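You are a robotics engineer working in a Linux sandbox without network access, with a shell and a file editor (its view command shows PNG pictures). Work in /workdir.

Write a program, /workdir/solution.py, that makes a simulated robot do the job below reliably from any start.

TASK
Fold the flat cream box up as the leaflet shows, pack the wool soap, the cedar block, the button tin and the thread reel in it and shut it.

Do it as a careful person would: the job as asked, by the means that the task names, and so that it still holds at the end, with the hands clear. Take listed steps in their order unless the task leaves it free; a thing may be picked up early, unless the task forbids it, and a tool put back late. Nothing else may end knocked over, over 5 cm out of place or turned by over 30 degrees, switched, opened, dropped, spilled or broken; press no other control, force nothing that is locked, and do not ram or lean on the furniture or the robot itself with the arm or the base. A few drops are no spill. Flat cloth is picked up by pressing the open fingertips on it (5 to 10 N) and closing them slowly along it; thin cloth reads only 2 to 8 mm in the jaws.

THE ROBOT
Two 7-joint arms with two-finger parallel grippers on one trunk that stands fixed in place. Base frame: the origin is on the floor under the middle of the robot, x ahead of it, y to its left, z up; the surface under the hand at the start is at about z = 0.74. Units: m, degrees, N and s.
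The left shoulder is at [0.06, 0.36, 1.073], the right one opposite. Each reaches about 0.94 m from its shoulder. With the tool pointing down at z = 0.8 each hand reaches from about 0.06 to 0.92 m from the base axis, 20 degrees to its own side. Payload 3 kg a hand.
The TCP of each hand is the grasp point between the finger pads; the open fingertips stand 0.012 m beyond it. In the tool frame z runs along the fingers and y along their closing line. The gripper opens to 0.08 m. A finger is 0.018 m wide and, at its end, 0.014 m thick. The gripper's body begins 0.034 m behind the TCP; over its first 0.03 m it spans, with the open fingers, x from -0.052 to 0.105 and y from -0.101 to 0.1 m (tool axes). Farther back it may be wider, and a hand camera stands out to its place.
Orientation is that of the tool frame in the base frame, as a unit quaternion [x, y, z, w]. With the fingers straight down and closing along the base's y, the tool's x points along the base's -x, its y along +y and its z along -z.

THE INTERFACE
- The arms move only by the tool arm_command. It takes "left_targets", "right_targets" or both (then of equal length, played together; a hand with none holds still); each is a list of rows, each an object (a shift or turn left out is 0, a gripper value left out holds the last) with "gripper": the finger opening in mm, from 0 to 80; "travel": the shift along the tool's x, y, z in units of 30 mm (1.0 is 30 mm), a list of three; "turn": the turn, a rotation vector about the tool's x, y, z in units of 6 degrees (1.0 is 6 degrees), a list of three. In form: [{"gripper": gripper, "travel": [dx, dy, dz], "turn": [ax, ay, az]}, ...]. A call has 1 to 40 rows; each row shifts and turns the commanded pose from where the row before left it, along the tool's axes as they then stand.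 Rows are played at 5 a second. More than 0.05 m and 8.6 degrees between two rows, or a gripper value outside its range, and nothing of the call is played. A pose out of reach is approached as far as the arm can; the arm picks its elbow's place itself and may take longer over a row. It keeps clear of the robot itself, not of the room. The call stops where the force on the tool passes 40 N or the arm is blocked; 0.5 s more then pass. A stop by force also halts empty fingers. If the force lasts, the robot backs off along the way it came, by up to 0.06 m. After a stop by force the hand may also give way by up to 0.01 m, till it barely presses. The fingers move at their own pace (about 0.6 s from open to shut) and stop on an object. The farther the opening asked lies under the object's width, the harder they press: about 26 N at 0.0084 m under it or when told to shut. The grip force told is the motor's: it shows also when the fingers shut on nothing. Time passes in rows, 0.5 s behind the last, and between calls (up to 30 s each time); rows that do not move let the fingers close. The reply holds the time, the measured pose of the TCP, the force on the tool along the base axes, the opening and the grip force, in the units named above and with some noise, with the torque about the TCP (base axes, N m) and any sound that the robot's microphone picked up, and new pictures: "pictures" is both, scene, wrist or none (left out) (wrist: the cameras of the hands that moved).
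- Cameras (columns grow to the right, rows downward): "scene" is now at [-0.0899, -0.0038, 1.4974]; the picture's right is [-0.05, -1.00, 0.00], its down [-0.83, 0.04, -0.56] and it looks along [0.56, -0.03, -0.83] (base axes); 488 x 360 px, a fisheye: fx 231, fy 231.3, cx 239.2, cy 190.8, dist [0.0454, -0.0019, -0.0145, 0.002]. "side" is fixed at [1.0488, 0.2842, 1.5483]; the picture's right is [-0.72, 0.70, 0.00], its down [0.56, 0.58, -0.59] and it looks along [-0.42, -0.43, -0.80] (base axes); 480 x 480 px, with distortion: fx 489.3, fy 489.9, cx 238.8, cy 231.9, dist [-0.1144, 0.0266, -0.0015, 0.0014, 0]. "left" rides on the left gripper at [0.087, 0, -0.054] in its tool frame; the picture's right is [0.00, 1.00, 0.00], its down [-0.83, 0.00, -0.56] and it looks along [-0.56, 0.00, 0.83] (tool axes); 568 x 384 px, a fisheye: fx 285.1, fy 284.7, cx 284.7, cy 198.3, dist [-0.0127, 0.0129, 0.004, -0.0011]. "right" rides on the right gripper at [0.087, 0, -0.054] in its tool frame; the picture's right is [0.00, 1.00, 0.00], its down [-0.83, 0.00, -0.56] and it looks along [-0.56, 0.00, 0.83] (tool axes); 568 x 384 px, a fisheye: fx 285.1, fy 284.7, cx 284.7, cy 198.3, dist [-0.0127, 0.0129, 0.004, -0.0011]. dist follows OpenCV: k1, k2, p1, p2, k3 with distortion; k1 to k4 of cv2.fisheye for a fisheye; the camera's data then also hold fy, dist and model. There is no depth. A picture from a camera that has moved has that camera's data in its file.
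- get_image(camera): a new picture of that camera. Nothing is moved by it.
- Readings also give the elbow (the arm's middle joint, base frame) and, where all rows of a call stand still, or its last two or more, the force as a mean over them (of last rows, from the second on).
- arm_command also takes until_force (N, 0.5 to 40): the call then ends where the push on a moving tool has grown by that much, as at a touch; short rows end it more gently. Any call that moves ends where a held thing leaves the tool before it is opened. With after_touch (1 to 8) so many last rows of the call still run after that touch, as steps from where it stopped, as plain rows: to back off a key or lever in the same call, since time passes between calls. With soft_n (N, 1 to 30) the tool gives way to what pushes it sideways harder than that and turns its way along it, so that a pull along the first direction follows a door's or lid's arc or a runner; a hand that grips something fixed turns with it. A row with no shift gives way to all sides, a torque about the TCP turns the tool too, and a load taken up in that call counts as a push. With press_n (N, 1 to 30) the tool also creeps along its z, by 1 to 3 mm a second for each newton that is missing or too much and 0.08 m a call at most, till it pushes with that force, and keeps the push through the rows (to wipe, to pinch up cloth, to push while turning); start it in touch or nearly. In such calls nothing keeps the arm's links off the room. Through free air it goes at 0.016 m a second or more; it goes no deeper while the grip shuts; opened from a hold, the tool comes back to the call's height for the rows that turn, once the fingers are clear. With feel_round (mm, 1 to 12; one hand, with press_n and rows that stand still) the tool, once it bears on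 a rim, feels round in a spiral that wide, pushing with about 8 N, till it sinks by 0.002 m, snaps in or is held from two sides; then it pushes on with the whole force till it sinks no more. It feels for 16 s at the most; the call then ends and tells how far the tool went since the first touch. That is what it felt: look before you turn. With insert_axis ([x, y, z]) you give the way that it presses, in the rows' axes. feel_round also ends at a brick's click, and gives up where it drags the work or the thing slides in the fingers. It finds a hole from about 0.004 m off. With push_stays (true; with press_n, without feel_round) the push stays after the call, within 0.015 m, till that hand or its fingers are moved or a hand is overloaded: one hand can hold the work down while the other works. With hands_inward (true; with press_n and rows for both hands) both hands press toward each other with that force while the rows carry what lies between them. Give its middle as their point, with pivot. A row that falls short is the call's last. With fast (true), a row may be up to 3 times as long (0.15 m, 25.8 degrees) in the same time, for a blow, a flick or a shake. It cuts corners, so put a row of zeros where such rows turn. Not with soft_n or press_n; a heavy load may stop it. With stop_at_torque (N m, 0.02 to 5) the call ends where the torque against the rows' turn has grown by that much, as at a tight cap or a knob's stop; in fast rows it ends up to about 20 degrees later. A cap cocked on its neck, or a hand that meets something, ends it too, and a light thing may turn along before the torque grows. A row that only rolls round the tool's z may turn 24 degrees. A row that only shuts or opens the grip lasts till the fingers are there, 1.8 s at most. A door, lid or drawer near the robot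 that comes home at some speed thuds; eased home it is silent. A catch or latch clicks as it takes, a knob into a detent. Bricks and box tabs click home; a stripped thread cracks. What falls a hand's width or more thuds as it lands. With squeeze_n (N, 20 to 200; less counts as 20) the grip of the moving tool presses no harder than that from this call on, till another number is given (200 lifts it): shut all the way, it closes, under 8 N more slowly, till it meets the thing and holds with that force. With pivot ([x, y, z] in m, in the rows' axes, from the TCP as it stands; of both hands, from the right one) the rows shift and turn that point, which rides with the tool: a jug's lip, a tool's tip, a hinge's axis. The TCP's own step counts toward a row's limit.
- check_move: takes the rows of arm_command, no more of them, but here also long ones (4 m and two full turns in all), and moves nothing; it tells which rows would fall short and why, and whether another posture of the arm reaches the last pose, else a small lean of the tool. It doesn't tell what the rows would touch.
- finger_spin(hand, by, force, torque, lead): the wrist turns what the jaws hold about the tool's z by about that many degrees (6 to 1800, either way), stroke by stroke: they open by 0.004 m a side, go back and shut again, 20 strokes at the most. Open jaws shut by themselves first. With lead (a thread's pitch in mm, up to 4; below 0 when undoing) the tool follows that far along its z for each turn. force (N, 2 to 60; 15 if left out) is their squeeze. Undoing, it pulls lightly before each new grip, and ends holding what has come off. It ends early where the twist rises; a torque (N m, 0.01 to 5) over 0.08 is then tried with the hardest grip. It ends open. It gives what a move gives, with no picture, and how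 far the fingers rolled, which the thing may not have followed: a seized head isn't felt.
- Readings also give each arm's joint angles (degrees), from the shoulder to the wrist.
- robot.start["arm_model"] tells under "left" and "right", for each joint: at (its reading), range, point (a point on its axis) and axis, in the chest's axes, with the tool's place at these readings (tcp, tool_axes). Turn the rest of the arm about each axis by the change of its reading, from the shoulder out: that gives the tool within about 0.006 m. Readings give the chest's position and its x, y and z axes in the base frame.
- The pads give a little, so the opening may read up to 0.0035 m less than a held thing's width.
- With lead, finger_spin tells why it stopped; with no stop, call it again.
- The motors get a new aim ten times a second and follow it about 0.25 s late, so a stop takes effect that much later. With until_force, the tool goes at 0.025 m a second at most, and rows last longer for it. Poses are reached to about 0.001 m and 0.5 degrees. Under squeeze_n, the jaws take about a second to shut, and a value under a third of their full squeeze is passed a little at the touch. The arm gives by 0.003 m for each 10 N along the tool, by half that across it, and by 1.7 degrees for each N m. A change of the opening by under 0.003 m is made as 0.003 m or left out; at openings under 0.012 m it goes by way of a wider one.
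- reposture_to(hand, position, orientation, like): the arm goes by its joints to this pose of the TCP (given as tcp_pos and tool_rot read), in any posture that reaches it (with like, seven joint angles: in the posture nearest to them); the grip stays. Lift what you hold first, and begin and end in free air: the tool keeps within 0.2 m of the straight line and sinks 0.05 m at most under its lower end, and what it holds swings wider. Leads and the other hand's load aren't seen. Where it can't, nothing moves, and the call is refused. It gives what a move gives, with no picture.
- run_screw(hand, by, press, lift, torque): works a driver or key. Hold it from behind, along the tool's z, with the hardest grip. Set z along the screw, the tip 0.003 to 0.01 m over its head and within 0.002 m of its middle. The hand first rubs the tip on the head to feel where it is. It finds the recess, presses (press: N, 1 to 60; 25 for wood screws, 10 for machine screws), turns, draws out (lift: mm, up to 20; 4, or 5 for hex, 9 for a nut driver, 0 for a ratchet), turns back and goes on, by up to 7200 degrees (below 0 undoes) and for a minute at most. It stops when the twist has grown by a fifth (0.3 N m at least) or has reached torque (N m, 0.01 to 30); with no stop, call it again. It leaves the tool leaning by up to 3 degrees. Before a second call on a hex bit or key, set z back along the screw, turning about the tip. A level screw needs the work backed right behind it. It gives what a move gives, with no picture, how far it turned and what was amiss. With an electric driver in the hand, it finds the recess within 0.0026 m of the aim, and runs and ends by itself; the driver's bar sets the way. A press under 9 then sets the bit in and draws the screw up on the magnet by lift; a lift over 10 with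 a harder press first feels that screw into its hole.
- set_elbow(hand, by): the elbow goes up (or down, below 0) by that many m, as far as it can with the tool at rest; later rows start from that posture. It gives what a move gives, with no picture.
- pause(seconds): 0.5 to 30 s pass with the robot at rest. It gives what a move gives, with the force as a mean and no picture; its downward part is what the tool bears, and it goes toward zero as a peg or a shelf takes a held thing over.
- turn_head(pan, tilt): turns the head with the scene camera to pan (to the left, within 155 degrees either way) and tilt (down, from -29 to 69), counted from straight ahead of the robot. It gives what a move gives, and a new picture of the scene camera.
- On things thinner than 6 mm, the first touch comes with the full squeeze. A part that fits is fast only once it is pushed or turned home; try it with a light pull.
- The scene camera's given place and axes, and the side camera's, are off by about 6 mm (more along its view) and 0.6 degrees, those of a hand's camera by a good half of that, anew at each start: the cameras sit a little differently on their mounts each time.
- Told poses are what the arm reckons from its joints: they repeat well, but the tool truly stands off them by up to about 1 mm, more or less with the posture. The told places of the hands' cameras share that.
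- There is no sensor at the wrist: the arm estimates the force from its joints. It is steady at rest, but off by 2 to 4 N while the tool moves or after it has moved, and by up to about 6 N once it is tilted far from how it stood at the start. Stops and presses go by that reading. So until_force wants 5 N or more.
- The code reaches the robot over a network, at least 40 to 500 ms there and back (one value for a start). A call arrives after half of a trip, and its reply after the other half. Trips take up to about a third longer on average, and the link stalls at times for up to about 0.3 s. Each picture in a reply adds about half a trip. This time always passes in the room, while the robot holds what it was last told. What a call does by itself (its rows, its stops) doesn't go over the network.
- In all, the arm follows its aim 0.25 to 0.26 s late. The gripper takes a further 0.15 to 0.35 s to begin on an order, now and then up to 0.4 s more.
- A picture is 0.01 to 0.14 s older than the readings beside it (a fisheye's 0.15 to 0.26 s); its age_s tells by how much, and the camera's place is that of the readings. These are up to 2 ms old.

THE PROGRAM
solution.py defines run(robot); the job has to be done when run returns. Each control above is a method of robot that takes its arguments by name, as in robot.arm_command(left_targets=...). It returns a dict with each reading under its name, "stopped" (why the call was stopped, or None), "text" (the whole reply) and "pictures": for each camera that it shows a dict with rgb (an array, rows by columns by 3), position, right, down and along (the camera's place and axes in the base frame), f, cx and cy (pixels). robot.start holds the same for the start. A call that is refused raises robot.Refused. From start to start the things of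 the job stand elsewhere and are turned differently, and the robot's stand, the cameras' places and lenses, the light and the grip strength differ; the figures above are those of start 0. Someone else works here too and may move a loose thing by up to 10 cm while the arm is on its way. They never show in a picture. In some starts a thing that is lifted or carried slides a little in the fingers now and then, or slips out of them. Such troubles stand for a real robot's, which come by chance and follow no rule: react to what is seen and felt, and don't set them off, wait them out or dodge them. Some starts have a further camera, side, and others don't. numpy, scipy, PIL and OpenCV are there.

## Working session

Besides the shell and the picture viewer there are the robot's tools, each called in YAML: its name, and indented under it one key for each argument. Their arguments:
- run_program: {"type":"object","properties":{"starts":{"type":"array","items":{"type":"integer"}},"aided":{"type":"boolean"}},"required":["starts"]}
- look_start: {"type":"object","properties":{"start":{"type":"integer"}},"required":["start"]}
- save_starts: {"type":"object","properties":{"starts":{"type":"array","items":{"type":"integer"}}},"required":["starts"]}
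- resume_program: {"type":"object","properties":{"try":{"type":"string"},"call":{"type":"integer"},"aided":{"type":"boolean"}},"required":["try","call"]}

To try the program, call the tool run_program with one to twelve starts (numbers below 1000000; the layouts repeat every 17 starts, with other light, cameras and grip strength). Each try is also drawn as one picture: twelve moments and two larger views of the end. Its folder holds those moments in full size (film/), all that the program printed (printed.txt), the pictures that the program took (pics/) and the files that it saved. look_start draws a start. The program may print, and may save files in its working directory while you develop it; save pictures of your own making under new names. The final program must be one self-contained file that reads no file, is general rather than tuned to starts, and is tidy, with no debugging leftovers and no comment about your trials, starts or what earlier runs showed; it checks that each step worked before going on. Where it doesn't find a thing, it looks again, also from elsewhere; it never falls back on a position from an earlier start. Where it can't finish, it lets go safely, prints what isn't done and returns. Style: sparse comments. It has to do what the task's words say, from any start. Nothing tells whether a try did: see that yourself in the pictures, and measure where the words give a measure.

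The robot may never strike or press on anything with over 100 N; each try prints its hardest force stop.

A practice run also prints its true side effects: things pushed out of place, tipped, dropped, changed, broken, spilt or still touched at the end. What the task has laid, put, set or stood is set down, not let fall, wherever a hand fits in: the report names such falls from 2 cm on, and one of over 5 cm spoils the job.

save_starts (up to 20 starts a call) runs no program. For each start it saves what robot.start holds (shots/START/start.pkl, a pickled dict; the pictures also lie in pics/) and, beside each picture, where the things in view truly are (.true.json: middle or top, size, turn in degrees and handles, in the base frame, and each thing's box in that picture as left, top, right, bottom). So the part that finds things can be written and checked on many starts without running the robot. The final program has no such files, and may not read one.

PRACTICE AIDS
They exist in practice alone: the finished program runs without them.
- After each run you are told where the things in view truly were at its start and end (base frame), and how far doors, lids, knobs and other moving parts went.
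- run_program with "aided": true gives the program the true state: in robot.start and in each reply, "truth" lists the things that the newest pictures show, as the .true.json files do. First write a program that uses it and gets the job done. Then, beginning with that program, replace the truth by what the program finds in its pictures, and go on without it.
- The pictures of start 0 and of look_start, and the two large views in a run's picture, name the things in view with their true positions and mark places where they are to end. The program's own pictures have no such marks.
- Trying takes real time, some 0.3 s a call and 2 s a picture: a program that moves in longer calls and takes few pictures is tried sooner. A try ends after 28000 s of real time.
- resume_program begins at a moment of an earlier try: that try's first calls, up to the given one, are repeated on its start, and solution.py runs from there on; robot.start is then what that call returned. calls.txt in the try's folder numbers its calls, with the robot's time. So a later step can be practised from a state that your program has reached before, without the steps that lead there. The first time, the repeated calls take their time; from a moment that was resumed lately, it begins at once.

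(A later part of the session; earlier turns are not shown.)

```bash
cd /workdir/new; cat p6_move.py; cat off.py dbg.py
```

```text
# ---------------------------------------------------------------- carrying things

WORK_ZONES = ((163, -135, 230), (90, -235, 385))


class Grasp:
    """A way to hold a thing: the hand, its camera's bearing from the thing's length, and its lean.

    A tipped thing is set down with another lean, which lays it flat or nearly so.
    """

    def __init__(self, thing, h, turn, tilt, slack):
        self.thing, self.hand, self.turn, self.tilt = thing, h, turn, tilt
        self.width = thing.size[int(abs(wrap(turn, 180)) < 45)]
        skew = 0 if thing.round else abs(wrap(turn, 90))
        self.opening = min(80, self.width + slack + 0.6 * skew)
        self.rise, flat = 0, tilt
        if thing.tip:
            angle = thing.tip.angle * cs(turn - thing.tip.turn)[0]
            depths = thing.size[[2, thing.tip.turn // 90]] / 2 / (np.abs(cs(angle)) + 1e-6)
            self.rise, flat = thing.tip.middle + depths.min() - thing.size[2], wrap(tilt - angle + 14, 180) - 14
        self.last_tilt = np.clip(flat, -47, 19)
        self.cost = abs(tilt) + 1.2 * skew + 0.3 * self.width - 5 * slack + 1.5 * abs(flat - self.last_tilt)

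    def pose(self, place, yaw, last=False):
        camera, (tilt, rise) = rot(Z, yaw + self.turn) @ X, (self.last_tilt, 0) if last else (self.tilt, self.rise)
        R = lean(camera, tilt) @ upright(camera)
        return place + (5 + rise + np.abs(cs(tilt)) @ (8, 8.5)) * Z - 4 * R[:, 2], R

    def strain(self, pose):
        """How awkward a pose is for the arm."""
        room, turn = leeway({self.hand: pose}), bearing(self.hand, pose[1])
        reach = pose[0] - SHOULDER[self.hand]
        inward = np.degrees(np.arctan2(-reach @ OUTWARD[self.hand], reach[0]))
        if room < 6 or not -112 - min(inward, 30) < turn < 140:
            return np.inf
        return 0.4 * max(0, 45 - room) - 0.01 * room + 0.03 * abs(turn)


def hover(pose, distance=80):
    return pose[0] - distance * pose[1][:, 2], pose[1]


def level_with(pose, other):
    return up(pose, other[0][2] - pose[0][2])


def find_way(bench, grasp, goal, yaw):
    """The hand's poses on the lowest clear way to above the goal, or None."""
    thing, box = grasp.thing, bench.box
    x, y, _ = box.local(thing.place)
    aside = np.sign(x) * max(abs(x), 175)
    for lift in (10, 28, 49):
        for vias in ([], [(x, 20)], [(aside, y), (aside, 20)]):
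            poses = [grasp.pose(box.world((*via, lift)), thing.yaw) for via in [(x, y)] + vias]
            poses += [level_with(grasp.pose(goal, yaw, last), poses[0]) for last in (False, True)]
            rows = bench.arms.path(grasp.hand, poses, 8, poses[0])
            body = (thing.body() + box.world((x, y, lift)) - poses[0][0]) @ poses[0][1]
            if (max(map(grasp.strain, poses)) < np.inf and bench.gap(np.vstack([body @ R.T + p for p, R in rows]), thing) > 4.5
                    and bench.clearance(grasp.hand, rows[::2], grasp.width, thing) > 6):
                return poses[1:]


def rated_grasps(bench, thing, packing):
    """The grasps that the thing can be taken with where it lies, each with its cost."""
    turns = range(0, 180, 30) if thing.round else [0] if packing else (0, 15, 30, 72, 90, 108, 150, 165)
    turns = [thing.tip.turn] if thing.tip else turns
    tilts = (0, -10, -19, 10) + (() if packing else (-29, -38, -47, 19))
    for h, turn, tilt in itertools.product(HANDS, np.r_[turns, np.add(turns, 180)], tilts):
        for slack in (22, 10):
            grasp = Grasp(thing, h, turn, tilt, slack)
            start = grasp.pose(thing.place, thing.yaw)
            cost = grasp.cost + grasp.strain(start) + 12 * sum(start[1][:, 0] @ camera > 0.8 for camera in thing.snags)
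            room = bench.clearance(h, [start], grasp.opening, thing) if cost < np.inf else 0
            if room > slack / 11 and bench.clearance(h, [hover(start, 45), hover(start), up(hover(start), 60)], 80, thing) > 2:
                yield cost + 2 * max(0, 15 - room), grasp
                break


def plan_carry(bench, thing, goals, cameras=None, suits=None):
    """The easiest way to the first goal that has one; cameras tells, by hand, how the hand may face there."""
    grasps = list(rated_grasps(bench, thing, bool(cameras)))
    for goal in goals:
        options = []
        for cost, grasp in grasps:
            if cameras:
                yaws = [np.degrees(np.arctan2(c[1], c[0])) - grasp.turn for c in cameras[grasp.hand]]
            else:
                yaws = thing.yaw + vec(0, -30, 30, -60, 60, -90, 90)
            for yaw in yaws:
                askew = 0.03 * abs(wrap(yaw - thing.yaw)) + 0.25 * abs(wrap(yaw, 180)) * (not thing.round)
                options.append((cost + askew + grasp.strain(grasp.pose(goal, yaw, True)), grasp, yaw))
        clear = ((grasp, yaw) for cost, grasp, yaw in sorted(options, key=lambda option: option[0]) if cost < np.inf
                 and bench.clearance(grasp.hand, [grasp.pose(goal, yaw, True)], 0 if cameras else grasp.opening, thing) > 2
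                 and (not suits or suits(*goal, yaw)))
        for grasp, yaw in itertools.islice(clear, 6):
            way = find_way(bench, grasp, goal, yaw)
            if way:
                return goal, yaw, grasp, way


def sight(bench, thing, views, reach):
    """Finds a thing anew; tells whether it was about where it was expected."""
    solids = bench.solids(thing) + bench.box.solids()
    place, yaw, quality = thing.fit(views, thing.place, reach, solids)
    if quality < thing.sure or np.linalg.norm(place - thing.place) > 14 or abs(wrap(yaw - thing.yaw, 180)) > 18:
        bench.inspect(thing)
        return False
    thing.place, thing.yaw = place, thing.yaw + wrap(yaw - thing.yaw, 180)
    return True


def carry(bench, thing, goal, yaw, grasp, way):
    """Takes a thing to goal; after any mishap it only finds out where and how the thing then lies."""
    arms, h = bench.arms, grasp.hand
    bench.fly({**IDLE, h: hover(grasp.pose(thing.place, thing.yaw))})
    thing.snags.append(arms.aim[h][1][:, 0])
    if not thing.tip and not sight(bench, thing, bench.pictures([h]), 110):
        return
    start, end = grasp.pose(thing.place, thing.yaw), grasp.pose(goal, yaw, True)
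    arms.go(h, hover(start, 45), hover(start, 45), step=15, grip=grasp.opening)
    if arms.go(h, start, step=5, until_force=12):
        arms.go(h, hover(start), step=15)
        return bench.inspect(thing)
    arms.go(h, start, grip=0)
    try:
        if arms.opening(h) < 12:
            raise Failed('nothing in the fingers')
        arms.go(h, level_with(start, way[0]), step=10, carrying=True)
        arms.go(h, *way, step=22, carrying=True)
        thing.snags = []
    except Failed as trouble:
        print('%s: %s' % (thing.name, trouble))
    if arms.opening(h) > 12:
        arms.go(h, level_with(arms.aim[h], up(end, -1)), step=5, until_force=8, carrying=True)
    arrived = not thing.tip and np.linalg.norm(arms.pose(h)[0] - end[0]) < 5
    thing.place, thing.yaw = goal + (arms.aim[h][0] - end[0]) * (1, 1, 0), yaw * (not thing.round)
    arms.go(h, arms.aim[h], grip=max(arms.opening(h), grasp.width) + 8)
    arms.go(h, hover(arms.aim[h]), step=14)
    arms.go(h, arms.aim[h], grip=80)
    if arrived:
        sight(bench, thing, bench.pictures([h]), 60)
    else:
        bench.inspect(thing)


def zone(box, half_width, low, high):
    return box.world([(x, y, 0) for x in (-half_width, half_width) for y in (low, high)])


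def set_aside(bench, thing, blocked, wanted, suits=None):
    """Takes a thing to a free spot of the table near wanted, if it can to a place and yaw that suit."""
    table, xy = bench.table, GRID[..., :2]
    free = (blocked > thing.radius + 6) & (distance_from(~table.top) > 28) & (table.free > 60)
    free &= xy[..., 1] > table.foot(xy[..., 0]) + 80
    free &= np.minimum(*[np.linalg.norm(xy - SHOULDER[h][:2], axis=2) for h in HANDS]) < 830
    for other in bench.things:
        free &= (other is thing) | (np.linalg.norm(xy - other.place[:2], axis=2) > thing.radius + other.radius + 32)
    spots = []
    for near in [wanted] * 8 + [thing.place] * 6:
        if free.any():
            spots.append(GRID[free][np.linalg.norm(xy[free] - near[:2], axis=1).argmin()] + bench.box.origin * Z)
            free &= np.linalg.norm(xy - spots[-1][:2], axis=2) > 40
    plan = suits and plan_carry(bench, thing, spots, suits=suits) or plan_carry(bench, thing, spots)
    if not plan:
        raise Failed('there is no way to move the ' + thing.name)
    carry(bench, thing, *plan)


def work_place(bench):
    """Where the blank should lie for both hands to get at all its edges."""
    table = bench.table
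    for x in np.arange(np.clip(table.near + 232, 570, 630), 555, -3):
        if bench.front == 'left':
            yaw, wanted, low, high = 180, 55, table.foot(x - 60) + 397, table.left - 85
        else:
            yaw, wanted, low, high = 0, -55, table.foot(x) + 275, table.left - 160
        y = np.clip(wanted, low, high) if low < high else max(high, low - 8)
        far_ears = {h: vec(x + 91, y, 0) + 98 * OUTWARD[h] for h in HANDS}
        if all(np.linalg.norm((far_ears[h] - SHOULDER[h])[:2]) < 752 for h in HANDS):
            break
    return bench.box.but((vec(x, y, 0) - bench.box.origin) * (1, 1, 0), wrap(yaw - bench.box.yaw))


def slide_path(box, goal):
    n = int(max(np.linalg.norm(goal.origin - box.origin) / 8, abs(goal.yaw - box.yaw) / 2)) + 1
    return [box.but((goal.origin - box.origin) * k / n, (goal.yaw - box.yaw) * k / n) for k in range(n + 1)]


def clear_way(bench):
    """Moves the things out of the blank's way to its work place, and out of the hands' way there."""
    goal = work_place(bench)
    swept = [corners for box in slide_path(bench.box, goal) for corners in box.corners()]
    blocked = distance_from(paint(swept + [zone(goal, *limits) for limits in WORK_ZONES]))
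    for moves in range(16):
        in_way = [thing for thing in bench.things if blocked[tuple(cell_of(thing.place))] < thing.radius - 3]
        if not in_way:
            return moves
        attempt(bench, 'clearing the way', set_aside, bench, in_way[0], blocked, in_way[0].place)
    raise Failed('the things could not be moved out of the way')


def slide_blank(bench, goal):
    """Slides the blank under the fingertips of both hands, which also feel the table's height."""
    arms, force = bench.arms, 18
    spots = {bench.front: vec(0, -40, CARD), bench.back: vec(0, 160, CARD)}

    def press(h, box):
        return box.pose(spots[h], upright(bench.side(h)))

    bench.fly({h: up(press(h, bench.box), 25) for h in HANDS})
    arms.both({h: [arms.loaded(h, press(h, bench.box), force * Z)] * 3 for h in HANDS}, step=3)
    height = np.mean([arms.pose(h)[0][2] for h in HANDS]) - TIP - CARD
    bench.box.origin[2] = goal.origin[2] = np.clip(height, bench.box.origin[2] - 2, bench.box.origin[2] + 2)
    path = slide_path(bench.box, goal)
    drag = {h: 0.4 * force * unit(press(h, bench.box)[0] - press(h, goal)[0]) for h in HANDS}
    arms.play({h: [arms.loaded(h, press(h, box), force * Z + drag[h]) for box in path] for h in HANDS})
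    bench.box = goal


def arrange(bench):
    clear_way(bench)
    for _ in range(9):
        bench.look(55)
        goal = work_place(bench)
        if clear_way(bench):
            continue
        off = np.abs(goal.origin - bench.box.origin)
        if off[0] < 8 and off[1] < 5 and abs(goal.yaw - bench.box.yaw) < 3:
            return
        attempt(bench, 'sliding the blank', slide_blank, bench, goal)
    raise Failed('the blank does not slide to its work place')


import glob,pickle,sys
src=''.join(open(f).read() for f in sorted(glob.glob('/workdir/new/p[0-9]_*.py')))
exec(src)
np.set_printoptions(precision=1,suppress=True,linewidth=200)
def tname(n): return n[15:].replace('lid wing','wing').replace('lid flap','flap').replace('wall top','rim')
def load(f):
    d=pickle.load(open(f,'rb')); s=d['state']
    views=[View(c,p,d['hands'],s['fixes'][c],s['woods'][c]) for c,p in d['views']]
    b=Bench.__new__(Bench); b.things=make_things(); b.box=Box(**s['box']); b.fixes=s['fixes']; b.woods=s['woods']
    for t,(p,y) in zip(b.things,s['things']): t.place,t.yaw=p,y
    T=d['truth']; A={tname(n):t['now'] for n,t in T.items() if 'now' in t}
    return b,views,d,T.get('flat cream box'),A
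def draw(views,box,name,scale=2):
    from PIL import Image
    out=[]
    for v in views:
        im=cv2.resize(v.picture['rgb'],None,fx=scale,fy=scale,interpolation=cv2.INTER_CUBIC)
        o=Outline(v,box,3); ag=o.agreement()
        for p,a in zip(v.project(o.points),ag): cv2.circle(im,tuple(int(round((c+0.5)*scale-0.5)) for c in p),1,(0,255,0) if a>0.5 else (255,0,0),-1)
        out.append(im[:, 110*scale:460*scale])
    Image.fromarray(np.hstack(out)).save(name)
def picviews(run,lo,hi,fixes=None):
    import json
    from PIL import Image
    fixes=fixes or {c:np.zeros(6) for c in CAMERAS}; woods={c:np.zeros(3) for c in CAMERAS}; P=[]
    for f in sorted(glob.glob(f'/workdir/runs/{run}/pics/*.png')):
        n,c=f.split('/')[-1][:-4].split('_')
        if lo<=int(n)<=hi and c!='side':
            p=json.load(open(f[:-3]+'json')); p['rgb']=np.array(Image.open(f).convert('RGB')); P.append((int(n),c,p))
    def hand(p):
        R=vec(p['right'],p['down'],p['along']).T@vec((0,1,0),(-0.8264,0,-0.5631),CAMERA_AXIS); return 1000*vec(*p['position'])-R@CAMERA_PLACE,R,80
    return [View(c,p,[hand(min((q for q in P if q[1]==h),key=lambda q:abs(q[0]-n))[2]) for h in HANDS],fixes[c],woods[c]) for n,c,p in P],fixes
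def loadstate(f):
    s=pickle.load(open(f,'rb')); s=s.get('state',s)
    b=Bench.__new__(Bench); b.things=make_things(); b.box=Box(**s['box']); b.fixes=s['fixes']; b.woods=s['woods']
    b.table=Table.__new__(Table); vars(b.table).update(s['table']); b.arms=Arms.__new__(Arms)
    for t,(p,y) in zip(b.things,s['things']): t.place,t.yaw=p,y
    for t,k in zip(b.things,s.get('tips',[])): t.tip=k and Tip(*k)
    return b
import pickle, builtins, time, traceback, base64, os
np.set_printoptions(precision=1, suppress=True, linewidth=200)
def print(*a):
    with open('log.txt','a') as f: builtins.print(*a,file=f)
class Spy:
    def __init__(s,r): s.r=r; s.start=r.start; s.Refused=r.Refused; s.n=0; s.T={}; s.clock=0; s.fresh={}
    def __getattr__(s,k):
        def f(**a):
            rep=getattr(s.r,k)(**a); s.n+=1; s.clock=rep.get('clock',s.clock)
            if k!='get_image' and k!='check_move': s.fresh={}
            for t in rep.get('truth') or []: s.T[t['name']]=t; s.fresh[t['name']]=t
            if rep.get('stopped') and ('until_force' not in a or 'held' in rep['stopped']): print('   STOP',s.n,rep['stopped'][:110])
            for l in rep['text'].split('\n'):
                if 'out of reach' in l or l.startswith('heard'): print('   NOTE',s.n,l[:160])
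            return rep
        return f
def short(n): return n.replace('right ','R').replace('left ','L').replace('front ear','fe').replace('back ear','be').replace(' wall','')
def tname(n): return n[15:].replace('lid wing','wing').replace('lid flap','flap').replace('wall top','rim')
def state(b):
    d=dict(model=b.arms.model,focus=b.focus,fixes=b.fixes,woods=b.woods,box=vars(b.box),table=b.table and {k:(np.minimum(v,255).astype(np.uint8) if k=='free' else v) for k,v in vars(b.table).items()},things=[(t.place,t.yaw) for t in b.things],tips=[t.tip and tuple(t.tip) for t in b.things])
    return d
def restore(b,d):
    b.fixes,b.woods=d['fixes'],d['woods']; b.box=Box(**d['box']); b.table=Table.__new__(Table); vars(b.table).update(d['table'])
    for t,(p,y) in zip(b.things,d['things']): t.place,t.yaw=p,y
    for t,k in zip(b.things,d.get('tips',[])): t.tip=k and Tip(*k)
def mark(b,tag):
    print('##',tag,'call',b.robot.n,'t',b.robot.clock,*(['table near %.0f left %.0f foot %.0f'%(b.table.near,b.table.left,b.table.foot(600))] if tag=='survey' else [])); pickle.dump(state(b),open('state_%d.pkl'%b.robot.n,'wb'))
_look=Bench.look; _measure=Bench.measure
def measure(s,views,guess,creases):
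    box=_measure(s,views,guess,creases); T=s.robot.fresh; t=T.get('flat cream box')
    pickle.dump(dict(views=[(v.camera,v.picture) for v in views],hands=[s.arms.pose(h)+(s.arms.opening(h),) for h in HANDS],state=state(s),creases=creases,truth=T),open('look_%03d.pkl'%s.robot.n,'wb'))
    msg='  look %d ag=%.2f at %s %.1f'%(s.robot.n,agreement(views,box,s.solids()),box.origin,box.yaw)
    A={tname(n):t['now'] for n,t in T.items() if 'now' in t}
    if t: msg+=' err %s %.1f'%(box.origin[:2]-1000*vec(*t['centre'][:2]),wrap(box.yaw-t['yaw']))
    for n,a in box.angles.items():
        if n in creases or abs(a-A.get(n,a))>3.5: msg+=' %s=%.0f'%(short(n),a)+('(%.0f)'%A[n] if n in A else '')
    print(msg); return box
Bench.measure=measure
_carry=carry
def carry(bench,thing,goal,yaw,grasp,way):
    p=thing.place.copy(); _carry(bench,thing,goal,yaw,grasp,way); t=bench.robot.fresh.get(thing.name)
    print('  carry',bench.robot.n,thing.name,grasp.hand,'turn',grasp.turn,'tilt',grasp.tilt,'lift %.0f'%(way[0][0][2]-757),len(way),p[:2],'->',goal[:2],'off',(thing.place-goal)[:2],'err',t and ((thing.place-1000*vec(*t['centre']))[:2],round(wrap(thing.yaw-t['yaw'],180)*(not thing.round)),t['tilt']))
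_inspect=Bench.inspect
def inspect(s,thing):
    _inspect(s,thing); t=s.robot.T.get(thing.name)
    print('  INSPECT',s.robot.n,thing.name,s.box.local(thing.place)[:2].round(),'%.0f'%wrap(thing.yaw-s.box.yaw,180),thing.tip and vec(*thing.tip).round(),t and 'e%s z%.0f tilt %d'%((thing.place-1000*vec(*t['centre']))[:2].round(),1000*t['centre'][2]-740,t['tilt']))
    pickle.dump(state(s),open('state_%d.pkl'%s.robot.n,'wb'))
Bench.inspect=inspect
_ft=Thing.fit_tipped
def ft(t,views,near,solids):
    r=_ft(t,views,near,solids); b=BENCH[0]
    pickle.dump(dict(views=[(v.camera,v.picture,v.hands) for v in views],state=state(b),near=near,name=t.name,truth=b.robot.T.get(t.name),r=r[:2]),open('tip_%03d.pkl'%b.robot.n,'wb')); return r
Thing.fit_tipped=ft

def drive(robot,stages,saved=None,n=0,first=None,last=None):
    r=Spy(robot)
    if saved:
        import zlib
        d=pickle.loads(zlib.decompress(base64.b64decode(saved))); r.n=n; r.start=dict(r.pause(seconds=0.5),arm_model=d['model'])
    b=BENCH[0]=Bench(r)
    if saved: restore(b,d); b.focus=d['focus']
    names=[f.__name__ for f in stages]
    try:
        for f in stages[names.index(first) if first else 0:names.index(last)+1 if last else None]:
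            f(b); mark(b,f.__name__)
        if not last: b.fly(IDLE); print('ALL DONE')
    except Exception: print(traceback.format_exc().split("\n")[-2], [f.name for f in traceback.extract_tb(__import__("sys").exc_info()[2])])
    return b
_play=Arms.play; SPLIT=[0]; BENCH=[None]; PICS=[None]
def trace(a,paths,tag=''):
    b=BENCH[0]; import sys; f=sys._getframe(2); names=[]
    while f and len(names)<2:
        if f.f_code.co_name not in ('go','both','play','<dictcomp>','<listcomp>'): names.append(f.f_code.co_name)
        f=f.f_back
    s='%d %.0f %s '%(a.robot.n,a.robot.clock,'<'.join(names))
    for h in HANDS:
        p,R=a.pose(h); F=a.force(h)@b.box.axes
        if h in paths: s+=' %s%s lag%s F%s g%.0f'%(h[0].upper(),b.box.local(p+R[:,2]*12),a.lag(h)@b.box.axes,F.round(),a.opening(h))
        elif np.linalg.norm(F)>8: s+=' %s F%s'%(h[0],F.round())
        if np.linalg.norm(F)>9 and p[2]>850: print('   AIRFORCE',a.robot.n,names,h,p,a.force(h),a.reply[h+'_elbow'])
    s+=' e%.0f'%(1000*a.reply['right_elbow'][1])
    if PICS[0]:
        for c in PICS[0]: a.robot.get_image(camera=c)
        T=a.robot.fresh; t=T.get('flat cream box')
        if t: s+=' | %s %.0f'%(b.box.local(1000*vec(*t['centre']))[:2],wrap(t['yaw']-b.box.yaw))
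        s+=' '+' '.join('%s=%.0f'%(short(tname(n)),t['now']) for n,t in sorted(T.items()) if 'now' in t and abs(t['now']-b.box.angles[tname(n)])>2.5)
    with open('trace.txt','a') as f: builtins.print(re.sub(r'\.(?=[ \]])','',re.sub(r'(?<=[ \[]) +','',s)).replace('-0 ','0 '),file=f)
def play(a,paths,carrying=False,**o):
    n=max(map(len,paths.values())); k=SPLIT[0] if SPLIT[0] and 'until_force' not in o and min(p[-1][0][2] for p in paths.values())<830 else n
    paths={h:p+[p[-1][:2]]*(n-len(p)) for h,p in paths.items()}
    for i in range(0,n,k):
        try: r=_play(a,{h:p[i:i+k] for h,p in paths.items()},carrying,**o)
        finally: trace(a,paths)
    return r
Arms.play=play
```

```bash
cd /workdir/new; cat p7_fold.py
```

```text
# ---------------------------------------------------------------- folding

def wall_point(angle, radius):
    """(outward, up) of a point on the outer face of a panel folded up from the table."""
    c, s = cs(angle)
    return vec(radius * c + CARD / 2 * s, radius * s + CARD / 2 * (1 - c))


def outer_corner(R, direction, opening=0, x=0):
    """The tool point at the outer edge of the fingertip that lies toward direction."""
    return vec(x, (FINGER + opening / 2) * np.sign(R[:, 1] @ direction), TIP)


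def toward_robot(box):
    return -X * np.sign(box.axes[0, 0])


def come_down(bench, h, pose, opening):
    """Brings a hand from its own end of the box to just above pose."""
    arms = bench.arms
    arms.go(h, (pose[0] + bench.box.axes @ (20 * bench.side(h)) + 110 * Z, pose[1]), up(pose, 55), up(pose, 55), grip=opening)
    arms.settle([h])
    if arms.go(h, up(pose, 8), step=5, until_force=12):
        raise Failed('something is in the way')


def pin(bench, h, x, y, tilt, opening=80, force=26, against=0 * X):
    """Holds the card down with a leaning hand's fingertips."""
    arms, box, side = bench.arms, bench.box, bench.side(h)
    pose = box.pose(vec(x, y, CARD), lean(side, tilt) @ upright(side), vec(8, 0, TIP))
    come_down(bench, h, pose, opening)
    arms.go(h, arms.loaded(h, pose, force * Z), arms.loaded(h, pose, force * Z + box.axes @ against), step=3)
    if arms.force(h)[2] < 0.4 * force:
        raise Failed('the card is not under the fingers')


class Fold:
    """Folds a flat panel up: a finger's side lifts its edge by friction, then pushes it over from behind."""

    def __init__(self, bench, h, name, length, camera, places, leans=(14, 20), opening=0):
        self.bench, self.arms, self.box, self.hand = bench, bench.arms, bench.box, h
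        panel = PANELS[NAMES.index(name)]
        self.hinge, self.out, self.length = panel.hinge * (1, 1, 0), panel.out, length
        self.camera, self.places, self.leans, self.opening = camera, places, leans, opening
        self.corner = outer_corner(upright(camera), -self.out, opening, 8)
        self.shift = 0

    def pose(self, grip, point, tilt):
        tilt = min(tilt, 0.4 * tilt) if self.opening else tilt
        R = lean(self.out, tilt) @ lean(self.camera, self.leans[grip]) @ upright(self.camera)
        return self.box.pose(self.hinge + self.places[grip] + (point[0] + self.shift) * self.out + point[1] * Z, R, self.corner)

    def on_edge(self, grip, angle, tilt, push, drop=0, down=0):
        point = wall_point(angle, self.length) - drop * cs(90 - tilt)
        force = self.box.axes @ (vec(self.out, Z).T @ cs(angle)) * push + down * Z
        return self.arms.loaded(self.hand, self.pose(grip, point, tilt), force)

    def key_poses(self):
        return [self.pose(0, (self.length + 8, 0), -3), self.pose(0, (self.length + 4, 22), 6),
                self.pose(1, (self.length + 2, 20), 10), self.pose(1, wall_point(150, 0.72 * self.length), 0)]

    def feel_edge(self, pushes):
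        arms, h = self.arms, self.hand
        start = self.pose(0, (self.length + 4, 0), -3)
        come_down(self.bench, h, start, self.opening)
        arms.go(h, up(start, 2), arms.loaded(h, start, 3 * Z), step=5)
        for push in pushes:
            arms.go(h, self.on_edge(0, 0, -3, push, down=3), step=3)
            p, R = arms.pose(h)
            off = (self.box.local(p + R @ self.corner) - self.hinge) @ self.out - self.shift - self.length
            self.shift += off
            if push == pushes[-1] and off > -0.8:
                return
        raise Failed('the edge is not where it was seen')

    def lift(self, push):
        """Tells whether the edge stayed on the finger."""
        arms, h = self.arms, self.hand
        self.feel_edge((7, push, push, push))
        arms.go(h, *[self.on_edge(0, angle, np.interp(angle, [8, 42], [-3, 8]), push) for angle in range(4, 47, 6)])
        held = arms.lag(h) @ self.box.axes @ self.out > 2
        arms.go(h, self.pose(0, (self.length + 4, 22), 5), self.pose(1, (self.length + 6, 14), 0))
        return held

    def push_over(self, start, top, dwell):
        arms, h, length = self.arms, self.hand, self.length
        x, z = wall_point(start, length)
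        drop = np.clip(z - 1, 0, 0.36 * length)
        behind, way = self.pose(1, (x + 6, z - drop), 0), []
        if np.linalg.norm(behind[0] - arms.aim[h][0]) > 25:
            come_down(self.bench, h, behind, self.opening)
        arms.go(h, behind, behind, behind, self.on_edge(1, start, 0, 7, drop), step=3)
        for angle in np.arange(start, min(85, top), 7):
            way.append(self.on_edge(1, angle, np.interp(angle, [20, 45, 60, 90], [0, 10, 10, 0]),
                                    np.interp(angle, [35, 70], [9, 0]), np.interp(angle, [45, 75], [drop, 0.28 * length])))
        for angle in np.linspace(min(92, top), top, int(max(top - 92, 0) / 8) + 2):
            force = self.box.axes @ (vec(self.out, Z).T @ cs(angle - 90)) * np.interp(angle, [92, 140], [4, 8])
            way.append(arms.loaded(h, self.pose(1, wall_point(angle, 0.72 * length), 0), force))
        arms.go(h, *way, step=8)
        arms.wait(dwell)
        back = [self.pose(1, wall_point(angle, 0.72 * length), 0) for angle in np.linspace(top, 60, 6)]
        arms.go(h, *back, self.pose(1, (0.8 * length, 55), 0))


def persist(bench, what, focus, creases, done, action, tries=7):
    """Repeats an action till a look at the box shows that it has worked."""
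    for count in range(tries + 1):
        if count or focus != bench.focus:
            bench.look(focus, creases if count else ())
        if done(bench.box.angles):
            return
        if count < tries:
            attempt(bench, what, action, count)
    raise Failed(what + ' did not work')


def fold_panel(bench, name, focus, stances, goal, top=160, dwell=10, push=12):
    """stances gives the choice of (fold, pinning hand, where it pins, its opening)."""
    def room(stance):
        fold, holder, (x, y), _ = stance
        side = bench.side(holder)
        pinned = bench.box.pose(vec(x, y, CARD), lean(side, 21) @ upright(side))
        return min(leeway({fold.hand: pose, holder: pinned}) for pose in fold.key_poses())

    def action(count):
        fold, holder, (x, y), opening = max(stances(), key=room)
        angle = bench.box.angles[name]
        pin(bench, holder, x, y, 21, opening, 28, -4.5 * fold.out)
        if angle > 9 or fold.lift(push + min(count, 3)):
            fold.push_over(angle if angle > 9 else 15, top + 4 * (angle > goal - 15), dwell)

    ears = {child.name: (-36, 6) for child in PANELS if child.parent == name}
    persist(bench, 'folding the ' + name, focus, {name: (0, 108), **ears}, lambda angles: angles[name] > goal, action)


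def fold_sides(bench):
    for s, side in SIDES.items():
        def stances():
            return [(Fold(bench, h, side + ' side', SIDE_HEIGHT, bench.side(h), (12 * bench.side(h), 42 * bench.side(h))),
                     holder, (-14 * s, 50 * bench.side(holder)[1]), 80) for h, holder in (HANDS, HANDS[::-1])]

        fold_panel(bench, side + ' side', 0, stances, 82)


def sweep_ear(bench, h, s, top=155):
    """A fingertip swings the ear at this hand's end of a side wall round into the box."""
    arms, box, end = bench.arms, bench.box, bench.side(h)
    c, n = cs(box.angles[SIDES[s] + ' side'])
    along, inward = vec(s * c, 0, n), vec(-s * n, 0, c)

    def pose(angle, gap=0, height=None):
        ear, face = vec(end, inward).T @ cs(angle), vec(end, inward).T @ cs(angle + 90)
        radius = np.interp(angle, [-40, 0, 55, 90, 150], [24, 35, 35, 28, 30])
        radius -= vec(12, 8.5, 0) * np.clip(2 * face, -1, 1) @ ear
        point = s * SIDE_X * X + EAR_Y * end + 14 * along + radius * ear - (1.5 + gap + np.abs(face) @ (12, 8.5, 0)) * face
        point[2] = height or np.interp(angle, [40, 115], [8, 15])
        return box.pose(point, lean(s * X, np.interp(angle, [40, 80], [9, 0])) @ lean(end, 10) @ upright(end))

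    come_down(bench, h, pose(-45, 6), 0)
    arms.go(h, pose(-45, 6), *map(pose, np.linspace(-35, top, 15)), step=12)
    arms.wait(3)
    arms.go(h, *map(pose, np.linspace(top, 60, 5)), pose(60, height=65))


def straighten(bench, h, s):
    """Nudges a side wall upright."""
    end = bench.side(h)
    R, corner = lean(end, 10) @ upright(end), outer_corner(upright(end), -s * X, x=8)
    way = [(97, 60), (97, 29), (86, 29), (81, 29), (81, 29), (92, 29), (92, 60)]
    bench.arms.go(h, *[bench.box.pose(vec(s * x, 35 * end[1], z), R, corner) for x, z in way], step=12)


def fold_ears(bench):
    for end, h, holder, hold in ((' back ear', bench.back, bench.front, (-58, 14, 70)),
                                 (' front ear', bench.front, bench.back, (130, 12, 80))):
        def action(count):
            pin(bench, holder, 0, *hold, force=20)
            for s, side in SIDES.items():
                if bench.box.angles[side + end] < 80:
                    sweep_ear(bench, h, s, 155 + 3 * min(count, 2))
                    if h == bench.front:
                        straighten(bench, h, s)

        creases = {side + end: (-36, 120) for side in SIDES.values()}
        persist(bench, 'folding the ears', 0, {**{side + ' side': (72, 100) for side in SIDES.values()}, **creases},
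                lambda angles: min(angles[name] for name in creases) >= 80, action, 4)


class Front:
    """Raises the front wall by its far edge and rolls the inner wall over the ears into its slots."""

    LENGTH = FRONT_HEIGHT + RIM_WIDTH + INNER_HEIGHT
    OPENING = 44
    BEND = ((-132.2, 42.4, 0), (-121.6, 49.8, 0), (-106.9, 55.6, 0), (-98, 60.9, 0), (-86.6, 64.9, 3),
            (-75.3, 67, 6), (-65.6, 66.9, 6), (-55.6, 64.9, 5), (-48.5, 61.4, 4))
    ROLL = ((-51, 54, -92), (-46, 47, -85), (-43, 41, -80), (-42, 33, -76), (-42, 26, -73), (-42, 19, -70),
            (-42, 13, -70), (-42, 8, -70), (-47, 8, -69), (-52, 8, -68), (-57, 8, -67), (-60, 8, -65))
    GATHER = ((-85, 27, 32, 50), (-76, 29, 32, 42), (-71, 29, 30, 34), (-71, 28, 18, 28))

    def __init__(self, bench):
        self.bench, self.arms, self.box, self.hand = bench, bench.arms, bench.box, bench.front
        self.R, self.shift = upright(toward_robot(self.box)), 1.7

    def pose(self, y, z, tilt=0, opening=OPENING):
        return self.box.pose(vec(0, y, z), lean(-Y, tilt) @ self.R, outer_corner(self.R, Y, opening)) + (opening,)

    def on_edge(self, angle, tilt, push, down=0, drop=0):
        x, z = wall_point(angle, self.LENGTH)
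        force = self.box.axes @ (vec(-Y, Z).T @ cs(angle)) * push + down * Z
        return self.arms.loaded(self.hand, self.pose(FRONT_Y - x - self.shift, z - drop, tilt), force)

    def edge(self):
        R, t = self.box.frames()[NAMES.index('inner wall')]
        return self.box.local(R @ vec(0, FRONT_Y - self.LENGTH, 0) + t)[1:]

    def lift(self):
        arms, h = self.arms, self.hand
        start = self.pose(FRONT_Y - self.LENGTH - 5, 0, -3)
        come_down(self.bench, h, start, self.OPENING)
        arms.go(h, up(start, 2), arms.loaded(h, start, 3 * Z), step=5)
        for _ in range(3):
            arms.go(h, self.on_edge(0, -3, 7, down=3), step=3)
            p, R = arms.pose(h)
            edge = self.box.local(p + R @ outer_corner(self.R, Y, arms.opening(h)))[1]
            off = FRONT_Y - self.LENGTH - self.shift - edge
            self.shift += off
            if off > -0.8:
                break
        arms.go(h, *[self.on_edge(angle, np.interp(angle, [5, 40], [-3, 10]), np.interp(angle, [20, 45], [7, 5]))
                     for angle in range(4, 45, 5)])
        arms.go(h, self.pose(-155, 45, 3))

    def bend(self):
        arms, h, (y, z) = self.arms, self.hand, self.edge()
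        start, angle = self.pose(y - 6, max(z - 5, 0.5)), np.degrees(np.arctan2(z, FRONT_Y - y))
        come_down(self.bench, h, start, self.OPENING)
        arms.go(h, start, *[self.on_edge(a, 0, 5, drop=5) for a in np.linspace(max(angle, 4), max(angle, 27), 4)], step=8)
        arms.go(h, *[self.pose(*point) for point in self.BEND], step=5)

    def gather(self):
        """Raises a wall that has sprung back half rolled: the outer finger lifts it, the inner one bears on it."""
        x, z = wall_point(min(self.box.angles['front wall'], 50), FRONT_HEIGHT)
        way = [self.box.pose(vec(0, y, height), lean(-Y, tilt) @ self.R, outer_corner(self.R, -Y, opening - 2 * FINGER)) + (opening,)
               for y, height, tilt, opening in ((FRONT_Y - x - 9, max(z - 8, 1), 32, 58),) + self.GATHER]
        come_down(self.bench, self.hand, way[0], way[0][2])
        for pose in way:
            self.arms.go(self.hand, pose, step=4)

    def roll(self, first):
        arms, h, holder = self.arms, self.hand, self.bench.back
        p, R = arms.pose(holder)
        arms.go(holder, *[(p + self.box.axes @ step, R) for step in ((0, 0, 4), (0, 35, 8), (0, 70, 70))], step=20)
        for inner, z, outer in self.ROLL[first:]:
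            arms.go(h, self.pose(inner + FINGER, z, 0, inner - outer), step=4)
            if arms.force(h)[2] > 20:
                arms.go(h, up(arms.pose(h), 2), grip=60)
                raise Failed('the inner wall has caught on something')

    def latch(self):
        """Drags the pinched inner wall down into its slots; tells whether its tabs clicked."""
        arms, h = self.arms, self.hand
        pinch, clicks = arms.aim[h], arms.reply['text'].count('click')
        for force in (12, 20, 26, 30):
            if clicks < 2:
                arms.go(h, arms.loaded(h, up(pinch, -4), force * Z), step=3)
                clicks += arms.reply['text'].count('click')
        arms.go(h, up(pinch, -5), step=4)
        arms.go(h, arms.aim[h], grip=60)
        arms.go(h, up(pinch, 62), step=10)
        return clicks >= 2

    def press(self):
        arms, h, rim = self.arms, self.hand, self.box.pose(vec(0, -63, 43), self.R)
        come_down(self.bench, h, up(rim, 3), 0)
        arms.go(h, arms.loaded(h, rim, 14 * Z), step=3)


def fold_front(bench):
    """The front wall stays upright only once the tabs hold it."""
    def action(count):
        front, angles = Front(bench), bench.box.angles
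        pin(bench, bench.back, 0, 52, 24, 0, 24)
        if front.edge()[1] < 5 and angles['front wall'] < 30:
            return front.lift()
        if angles['rim'] + angles['inner wall'] < 70:
            front.bend()
            front.roll(0)
        else:
            front.gather()
            front.roll(5)
        if not front.latch():
            front.press()
        angles.update(TRAY)

    creases = {'front wall': (0, 93), 'rim': (0, 100), 'inner wall': (0, 110)}
    persist(bench, 'rolling the front wall', -30, creases, lambda angles: angles['front wall'] > 84, action, 10)
    bench.box.angles.update(TRAY)


def fold_wings(bench):
    for s, side in SIDES.items():
        def stances():
            return [(Fold(bench, bench.back, side + ' wing', WING_HEIGHT, Y, (187 * Y, 200 * Y)), bench.front, (-14 * s, 126), 80)]

        fold_panel(bench, side + ' wing', 150, stances, 90)


def fold_flap(bench):
    """The flap is left well short of square, so that it springs against the front wall when tucked in."""
    def stances():
        near = toward_robot(bench.box)
        fold = Fold(bench, bench.back, 'flap', FLAP_HEIGHT, near, (54 * near, 54 * near), (12, 12), 70)
        return [(fold, bench.front, (-14 * near[0], 148), 50)]

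    fold_panel(bench, 'flap', 150, stances, 44, 96, 0.5, 14)
```

```bash
cd /workdir/new; cat p8_shut.py; cat sm bld; ls ../runs/114_start49; cat ../runs/114_start49/printed.txt | head -50
```

```text
# ---------------------------------------------------------------- packing and shutting

def lid_point(back, lid, along_lid, flap=None, along_flap=0):
    """(y, z) of a point on the outer face of the lid, or of its flap."""
    point = vec(BACK_Y, CARD / 2) + 39.8 * cs(back) + along_lid * cs(back + lid)
    if flap is None:
        return point + CARD / 2 * cs(back + lid - 90)
    return point + along_flap * cs(back + lid + flap) + CARD / 2 * cs(back + lid + flap - 90)


class Lid:
    """The back hand works the lid while the front hand holds the box down by its rim."""

    OPENING, TILT = 60, 30
    OVER = ((5, 105), (15, 100), (25, 95), (35, 88), (45, 80), (54, 74))

    def __init__(self, bench):
        self.bench, self.arms, self.box = bench, bench.arms, bench.box
        self.hand, self.holder = bench.back, bench.front
        self.R = upright(toward_robot(self.box))
        self.rim = self.box.pose(vec(0, -66.5, 42), lean(-Y, 40) @ upright(-Y), vec(8.5, 0, TIP))

    def hold(self):
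        come_down(self.bench, self.holder, self.rim, 70)
        self.arms.go(self.holder, self.arms.loaded(self.holder, self.rim, 20 * Z), step=4)
        if self.arms.force(self.holder)[2] < 11:
            raise Failed('the rim is not under the fingers')

    def on_flap(self, angle, out=0, height=14):
        tilt = np.interp(angle, [0, 25, 90], [15, 12, -32])
        point = vec(BACK_Y, CARD / 2) + 161.5 * cs(angle) + height * cs(90 - tilt) + out * cs(-tilt)
        return self.box.pose(vec(0, *point), lean(Y, tilt) @ self.R)

    def raise_back(self):
        """Swings the lid up by its flap and holds it there till the back wall's crease has set."""
        arms, h, start = self.arms, self.hand, max(self.box.angles['back wall'], 0)
        self.hold()
        come_down(self.bench, h, self.on_flap(start, 6, 24), 44)
        arms.go(h, self.on_flap(start, 6, 16), self.on_flap(start) + (24,), self.on_flap(start) + (0,), step=12)
        arms.go(h, *map(self.on_flap, np.linspace(start, 70, 18)))
        top = 70
        with contextlib.suppress(OutOfReach):
            while top < 90:
                arms.go(h, self.on_flap(top + 4))
                top += 4
        arms.wait(8)
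        arms.go(h, *map(self.on_flap, range(top - 4, 47, -4)))
        arms.go(h, self.on_flap(50), grip=50)
        arms.go(h, self.on_flap(50, 0, 70), step=15)

    def behind(self, point, opening, inner=False):
        """The back hand with the outer or inner edge of its forward fingertip at (y, z)."""
        corner = outer_corner(self.R, -Y, opening - 2 * FINGER * inner)
        return self.box.pose(vec(0, *point), lean(Y, self.TILT) @ self.R, corner) + (opening,)

    def astride(self, lid, back=68):
        """One finger holds the back wall upright, and the other bears on the lid."""
        inner = 90 - lid <= self.TILT
        y = back - (self.OPENING + FINGER * (not inner)) * cs(self.TILT)[0]
        c, s = cs(90 - lid)
        return self.behind((y, 41.3 + (CARD / 2 + (BACK_Y - y) * s) / c), self.OPENING, inner)

    def before(self, point, tilt=26):
        return self.box.pose(vec(0, *point), lean(-Y, tilt) @ upright(-Y), vec(-8.5, 0, TIP))

    def tuck(self, lid, flap, along, ahead):
        return self.before(lid_point(90, lid, 121, flap, along) + (ahead, 0))

    def bring_over(self):
        arms, h, back, lid = self.arms, self.hand, self.box.angles['back wall'], self.box.angles['lid']
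        self.hold()
        if lid < 60:
            arms.go(h, up(self.behind(lid_point(back, lid, 215), 0), 30), self.behind(lid_point(back - 7, lid, 175), 0))
            along = np.interp(lid, *zip(*self.OVER))
            arms.go(h, *[self.behind(lid_point(angle, lid, along), 0) for angle in np.linspace(back - 7, 85, 6)], step=20)
            arms.go(h, *[self.behind(lid_point(90, max(angle, lid), min(along, radius)), self.OPENING)
                         for angle, radius in self.OVER], step=12)
        else:
            come_down(self.bench, h, self.astride(lid - 4, 76), self.OPENING)
        arms.go(h, self.astride(max(lid, 58), 71), self.astride(max(lid, 63), 70), step=5)
        if arms.force(self.holder)[2] < 11:
            raise Failed('the box slid from under the fingers')

    def tuck_in(self):
        """The front hand keeps the flap bent while the lid comes down, till its tip is inside the box."""
        arms, h, holder = self.arms, self.hand, self.holder
        start = max(60, self.box.angles['lid'] - 3)
        along = np.interp(start, [60, 77, 80], [18, 14, 11])
        arms.go(holder, up(self.rim, 2), self.before((-85, 58), 40), self.before((-90, 220 - 2 * start), 28), step=12)
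        arms.go(holder, *[self.tuck(start, flap, along, ahead)
                          for flap, ahead in ((40, 0), (55, 0), (70, 0), (85, 1), (95, 2), (100, 3.5))], step=6)
        for lid, lead, along in ((65, 2.5, 17), (70, 3, 16), (74, 3.5, 15), (77, 4, 14), (80, 4.5, 11)):
            if lid > start:
                arms.play({h: line(arms.aim[h], self.astride(lid + lead), 1.5),
                           holder: line(arms.aim[holder], self.tuck(lid, 100, along, 4), 3)})
        arms.go(holder, self.before((-60, 54)), self.before((-85, 62), 30), step=4)

    def press(self):
        arms, h = self.arms, self.hand
        arms.go(h, self.astride(88), self.astride(93), step=2)
        arms.wait(10)
        arms.go(h, self.astride(90, 71), self.astride(80, 74), step=2)
        arms.go(h, up(arms.aim[h], 80), step=8)


def raise_back_wall(bench):
    persist(bench, 'raising the back wall', 40, {'back wall': (0, 93), 'flap': (36, 60)},
            lambda angles: angles['back wall'] > 30, lambda count: Lid(bench).raise_back(), 4)


def wall_gap(box, points):
    x, y, _ = box.local(points).T
    return min(80 - np.abs(x).max(), y.min() + 58, 67 - y.max())


def is_packed(box, thing):
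    return thing.body()[:, 2].max() < 37 and wall_gap(box, thing.body() + thing.place) > -3


def is_astray(box, thing):
    askew = abs(wrap(thing.yaw - box.yaw, 180)) * (not thing.round)
    return thing.tip or askew > 15 or np.linalg.norm(box.local(thing.place) - thing.slot) > 10


def free_slots(bench, thing):
    """Its own place in the box, or the nearest ones that no other thing takes up."""
    box, shape = bench.box, thing.skin()[0] @ bench.box.axes.T
    shifts = sorted(itertools.product(range(-84, 85, 7), range(-70, 71, 7), [0]), key=np.linalg.norm)
    places = [box.world(thing.slot + shift) for shift in shifts]
    return [place for place in places
            if wall_gap(box, shape + place) > 9 and gap_to(bench.solids(thing), shape + place) > 3][:12]


def plan_packing(bench, thing):
    x, y, _ = bench.box.axes.T
    cameras = {bench.front: [-y], bench.back: []} if thing.round else dict.fromkeys(HANDS, (x, -x))
    slots = free_slots(bench, thing)
    crowded = any(is_packed(bench.box, other) and is_astray(bench.box, other) for other in bench.things if other is not thing)
    return None if thing.tip else plan_carry(bench, thing, slots if crowded else slots[:1], cameras)


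def pack_thing(bench, thing):
    """Takes a thing to its place in the box, or else to a spot from where that can be done."""
    @functools.lru_cache(None)
    def can_pack_from(*lie):
        now = thing.place, thing.yaw, thing.tip
        thing.place, thing.yaw, thing.tip = vec(*lie[:3]), lie[3], None
        plan = plan_packing(bench, thing)
        thing.place, thing.yaw, thing.tip = now
        return bool(plan)

    box, plan = bench.box, plan_packing(bench, thing)
    if plan:
        return carry(bench, thing, *plan)
    beside = box.world((np.sign(box.local(thing.place)[0]) * 150, -70, 0))
    blocked = distance_from(paint(box.corners() + [zone(box, 125, -100, 250)]))
    thing.stations.append(thing.place)
    for station in thing.stations:
        blocked[np.linalg.norm(GRID[..., :2] - station[:2], axis=2) < 25] = 0
    set_aside(bench, thing, blocked, beside, can_pack_from)


def pack(bench):
    tidied = []
    for _ in range(24):
        left = [thing for thing in bench.things if not is_packed(bench.box, thing)]
        if not left:
            return
        strays = [thing for thing in bench.things if thing not in left and is_astray(bench.box, thing) and tidied.count(thing) < 2]
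        tidied += strays[:1]
        first = (strays + left)[0]
        attempt(bench, 'packing the ' + first.name, pack_thing, bench, first)
        views = bench.look(40, {'back wall': (21, 54)})
        for thing in bench.things:
            if is_packed(bench.box, thing) and not thing.tip:
                sight(bench, thing, views, 30)
    raise Failed('the %s is not in the box' % left[0].name)


def shut(bench):
    def action(count):
        lid = Lid(bench)
        lid.bring_over()
        if bench.box.angles['back wall'] + bench.box.angles['lid'] < 171:
            lid.tuck_in()
        lid.press()

    persist(bench, 'shutting the lid', 40, {'back wall': (0, 93), 'lid': (0, 96)},
            lambda angles: angles['back wall'] > 82 and angles['back wall'] + angles['lid'] > 177, action, 4)


# ---------------------------------------------------------------- the job

STEPS = (('finding the box and the things', Bench.survey), ('laying the blank out', arrange),
         ('the side walls', fold_sides), ('the ears', fold_ears), ('the front wall', fold_front),
         ("the lid's wings", fold_wings), ("the lid's flap", fold_flap), ('the back wall', raise_back_wall),
         ('packing', pack), ('shutting the lid', shut))


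def run(robot):
    bench = Bench(robot)
    for done, (_, step) in enumerate(STEPS):
        try:
            step(bench)
        except (Failed, Lost, robot.Refused) as trouble:
            print('Stopped: %s. Not done: %s.' % (trouble, ', '.join(name for name, _ in STEPS[done:])))
            break
    try:
        bench.fly(IDLE)
    except (Failed, robot.Refused) as trouble:
        print('The hands could not be drawn back: %s' % trouble)
#!/usr/bin/env python3
import sys,glob,os,re
n=int(sys.argv[1]) if len(sys.argv)>1 else 1
for d in sorted(sorted(glob.glob('/workdir/runs/*'),key=os.path.getmtime)[-n:]):
    print('===',d.split('/')[-1]); cur=[]; 
    if not os.path.exists(d+'/log.txt'): print(open(d+'/printed.txt').read()[-1500:]); continue
    for l in open(d+'/log.txt'):
        l=l.strip()
        m=re.match(r'look (\d+) ag=(\S+) at \[.*?\] \S+(?: err \[(.*?)\] (\S+))?(.*)',l)
        if m:
            e=[float(x) for x in (m[3] or '0').split()]; s=re.sub(r' [RL][bf]e=-\S+','',m[5]); s=re.sub(r'(-?\d+)\((-?\d+)\)',lambda k:k[1] if abs(int(k[1])-int(k[2]))<4 else k[0],s); s=re.sub(r' (rim|inner)=-?\d\b(?!\()','',s)
            if float(m[2])<0.6: s+=' ag'+m[2]
            if max(map(abs,e))>2.6: s+=' ERR%s'%e
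            if s and not re.fullmatch(r" back=[34].( flap=\S+)?",s): cur.append(m[1]+s)
        elif l.startswith('carry'):
            m=re.match(r'carry (\d+) \w+ (\w+) (.)\w+ turn (\S+) tilt (\S+) lift (\S+) \d (.*) -> (.*) off (.*) err (.*)',l); 
            f=lambda s:','.join('%.0f'%float(x) for x in re.findall(r'-?\d+\.?\d*',s))
            cur.append(f'{m[1]} {m[2]} {m[3]}{m[4]}/{m[5]}/{m[6]} {f(m[7])} off {f(m[9])} e {f(m[10])}')
        elif l.startswith('##'): w=l.split(); print(' ',w[1],w[3],' '.join(w[7:]),'|','; '.join(cur)); cur=[]
        elif 'held thing' in l and l.startswith('STOP'): cur.append('H'+l.split()[1])
        elif l.endswith('as the arm can: row 1') or 'row 1 (row 1: the wrist' in l: cur.append('R'+l.split()[1])
        elif ': stopped in row' not in l: cur.append(l.replace('heard: ','').replace(' hand out of reach, approached as far as the arm can','').replace('the force on the tool passed its limit at','').split('(the read')[0][:130])
    print('  ','; '.join(cur[:24]+cur[24:][-4:]))
os.system('date +%T')
#!/usr/bin/env python3
# bld [last]  |  bld RUN CALL first [last]
import sys,glob,zlib,base64,os,py_compile
os.chdir('/workdir/new'); a=sys.argv[1:]
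s=''.join(open(f).read() for f in sorted(glob.glob('p[0-9]_*.py'))+['dbg.py']+glob.glob('extra.py'))
if len(a)>=3:
    f=glob.glob(f'/workdir/runs/{a[0]}*/state_{a[1]}.pkl')[0]
    s+='SAVED=%r\ndef run(robot): drive(robot,STAGES,SAVED,%s,%r,%r)\n'%(base64.b64encode(zlib.compress(open(f,'rb').read())).decode(),a[1],a[2],a[3] if len(a)>3 else None)
else: s+='def run(robot): drive(robot,STAGES,last=%r)\n'%(a[0] if a else None)
open('../solution.py','w').write(s); py_compile.compile('../solution.py',doraise=True)
calls.txt
film
film.png
log.txt
look_053.pkl
look_061.pkl
pics
printed.txt
solution.py
state_22.pkl
trace.txt
```

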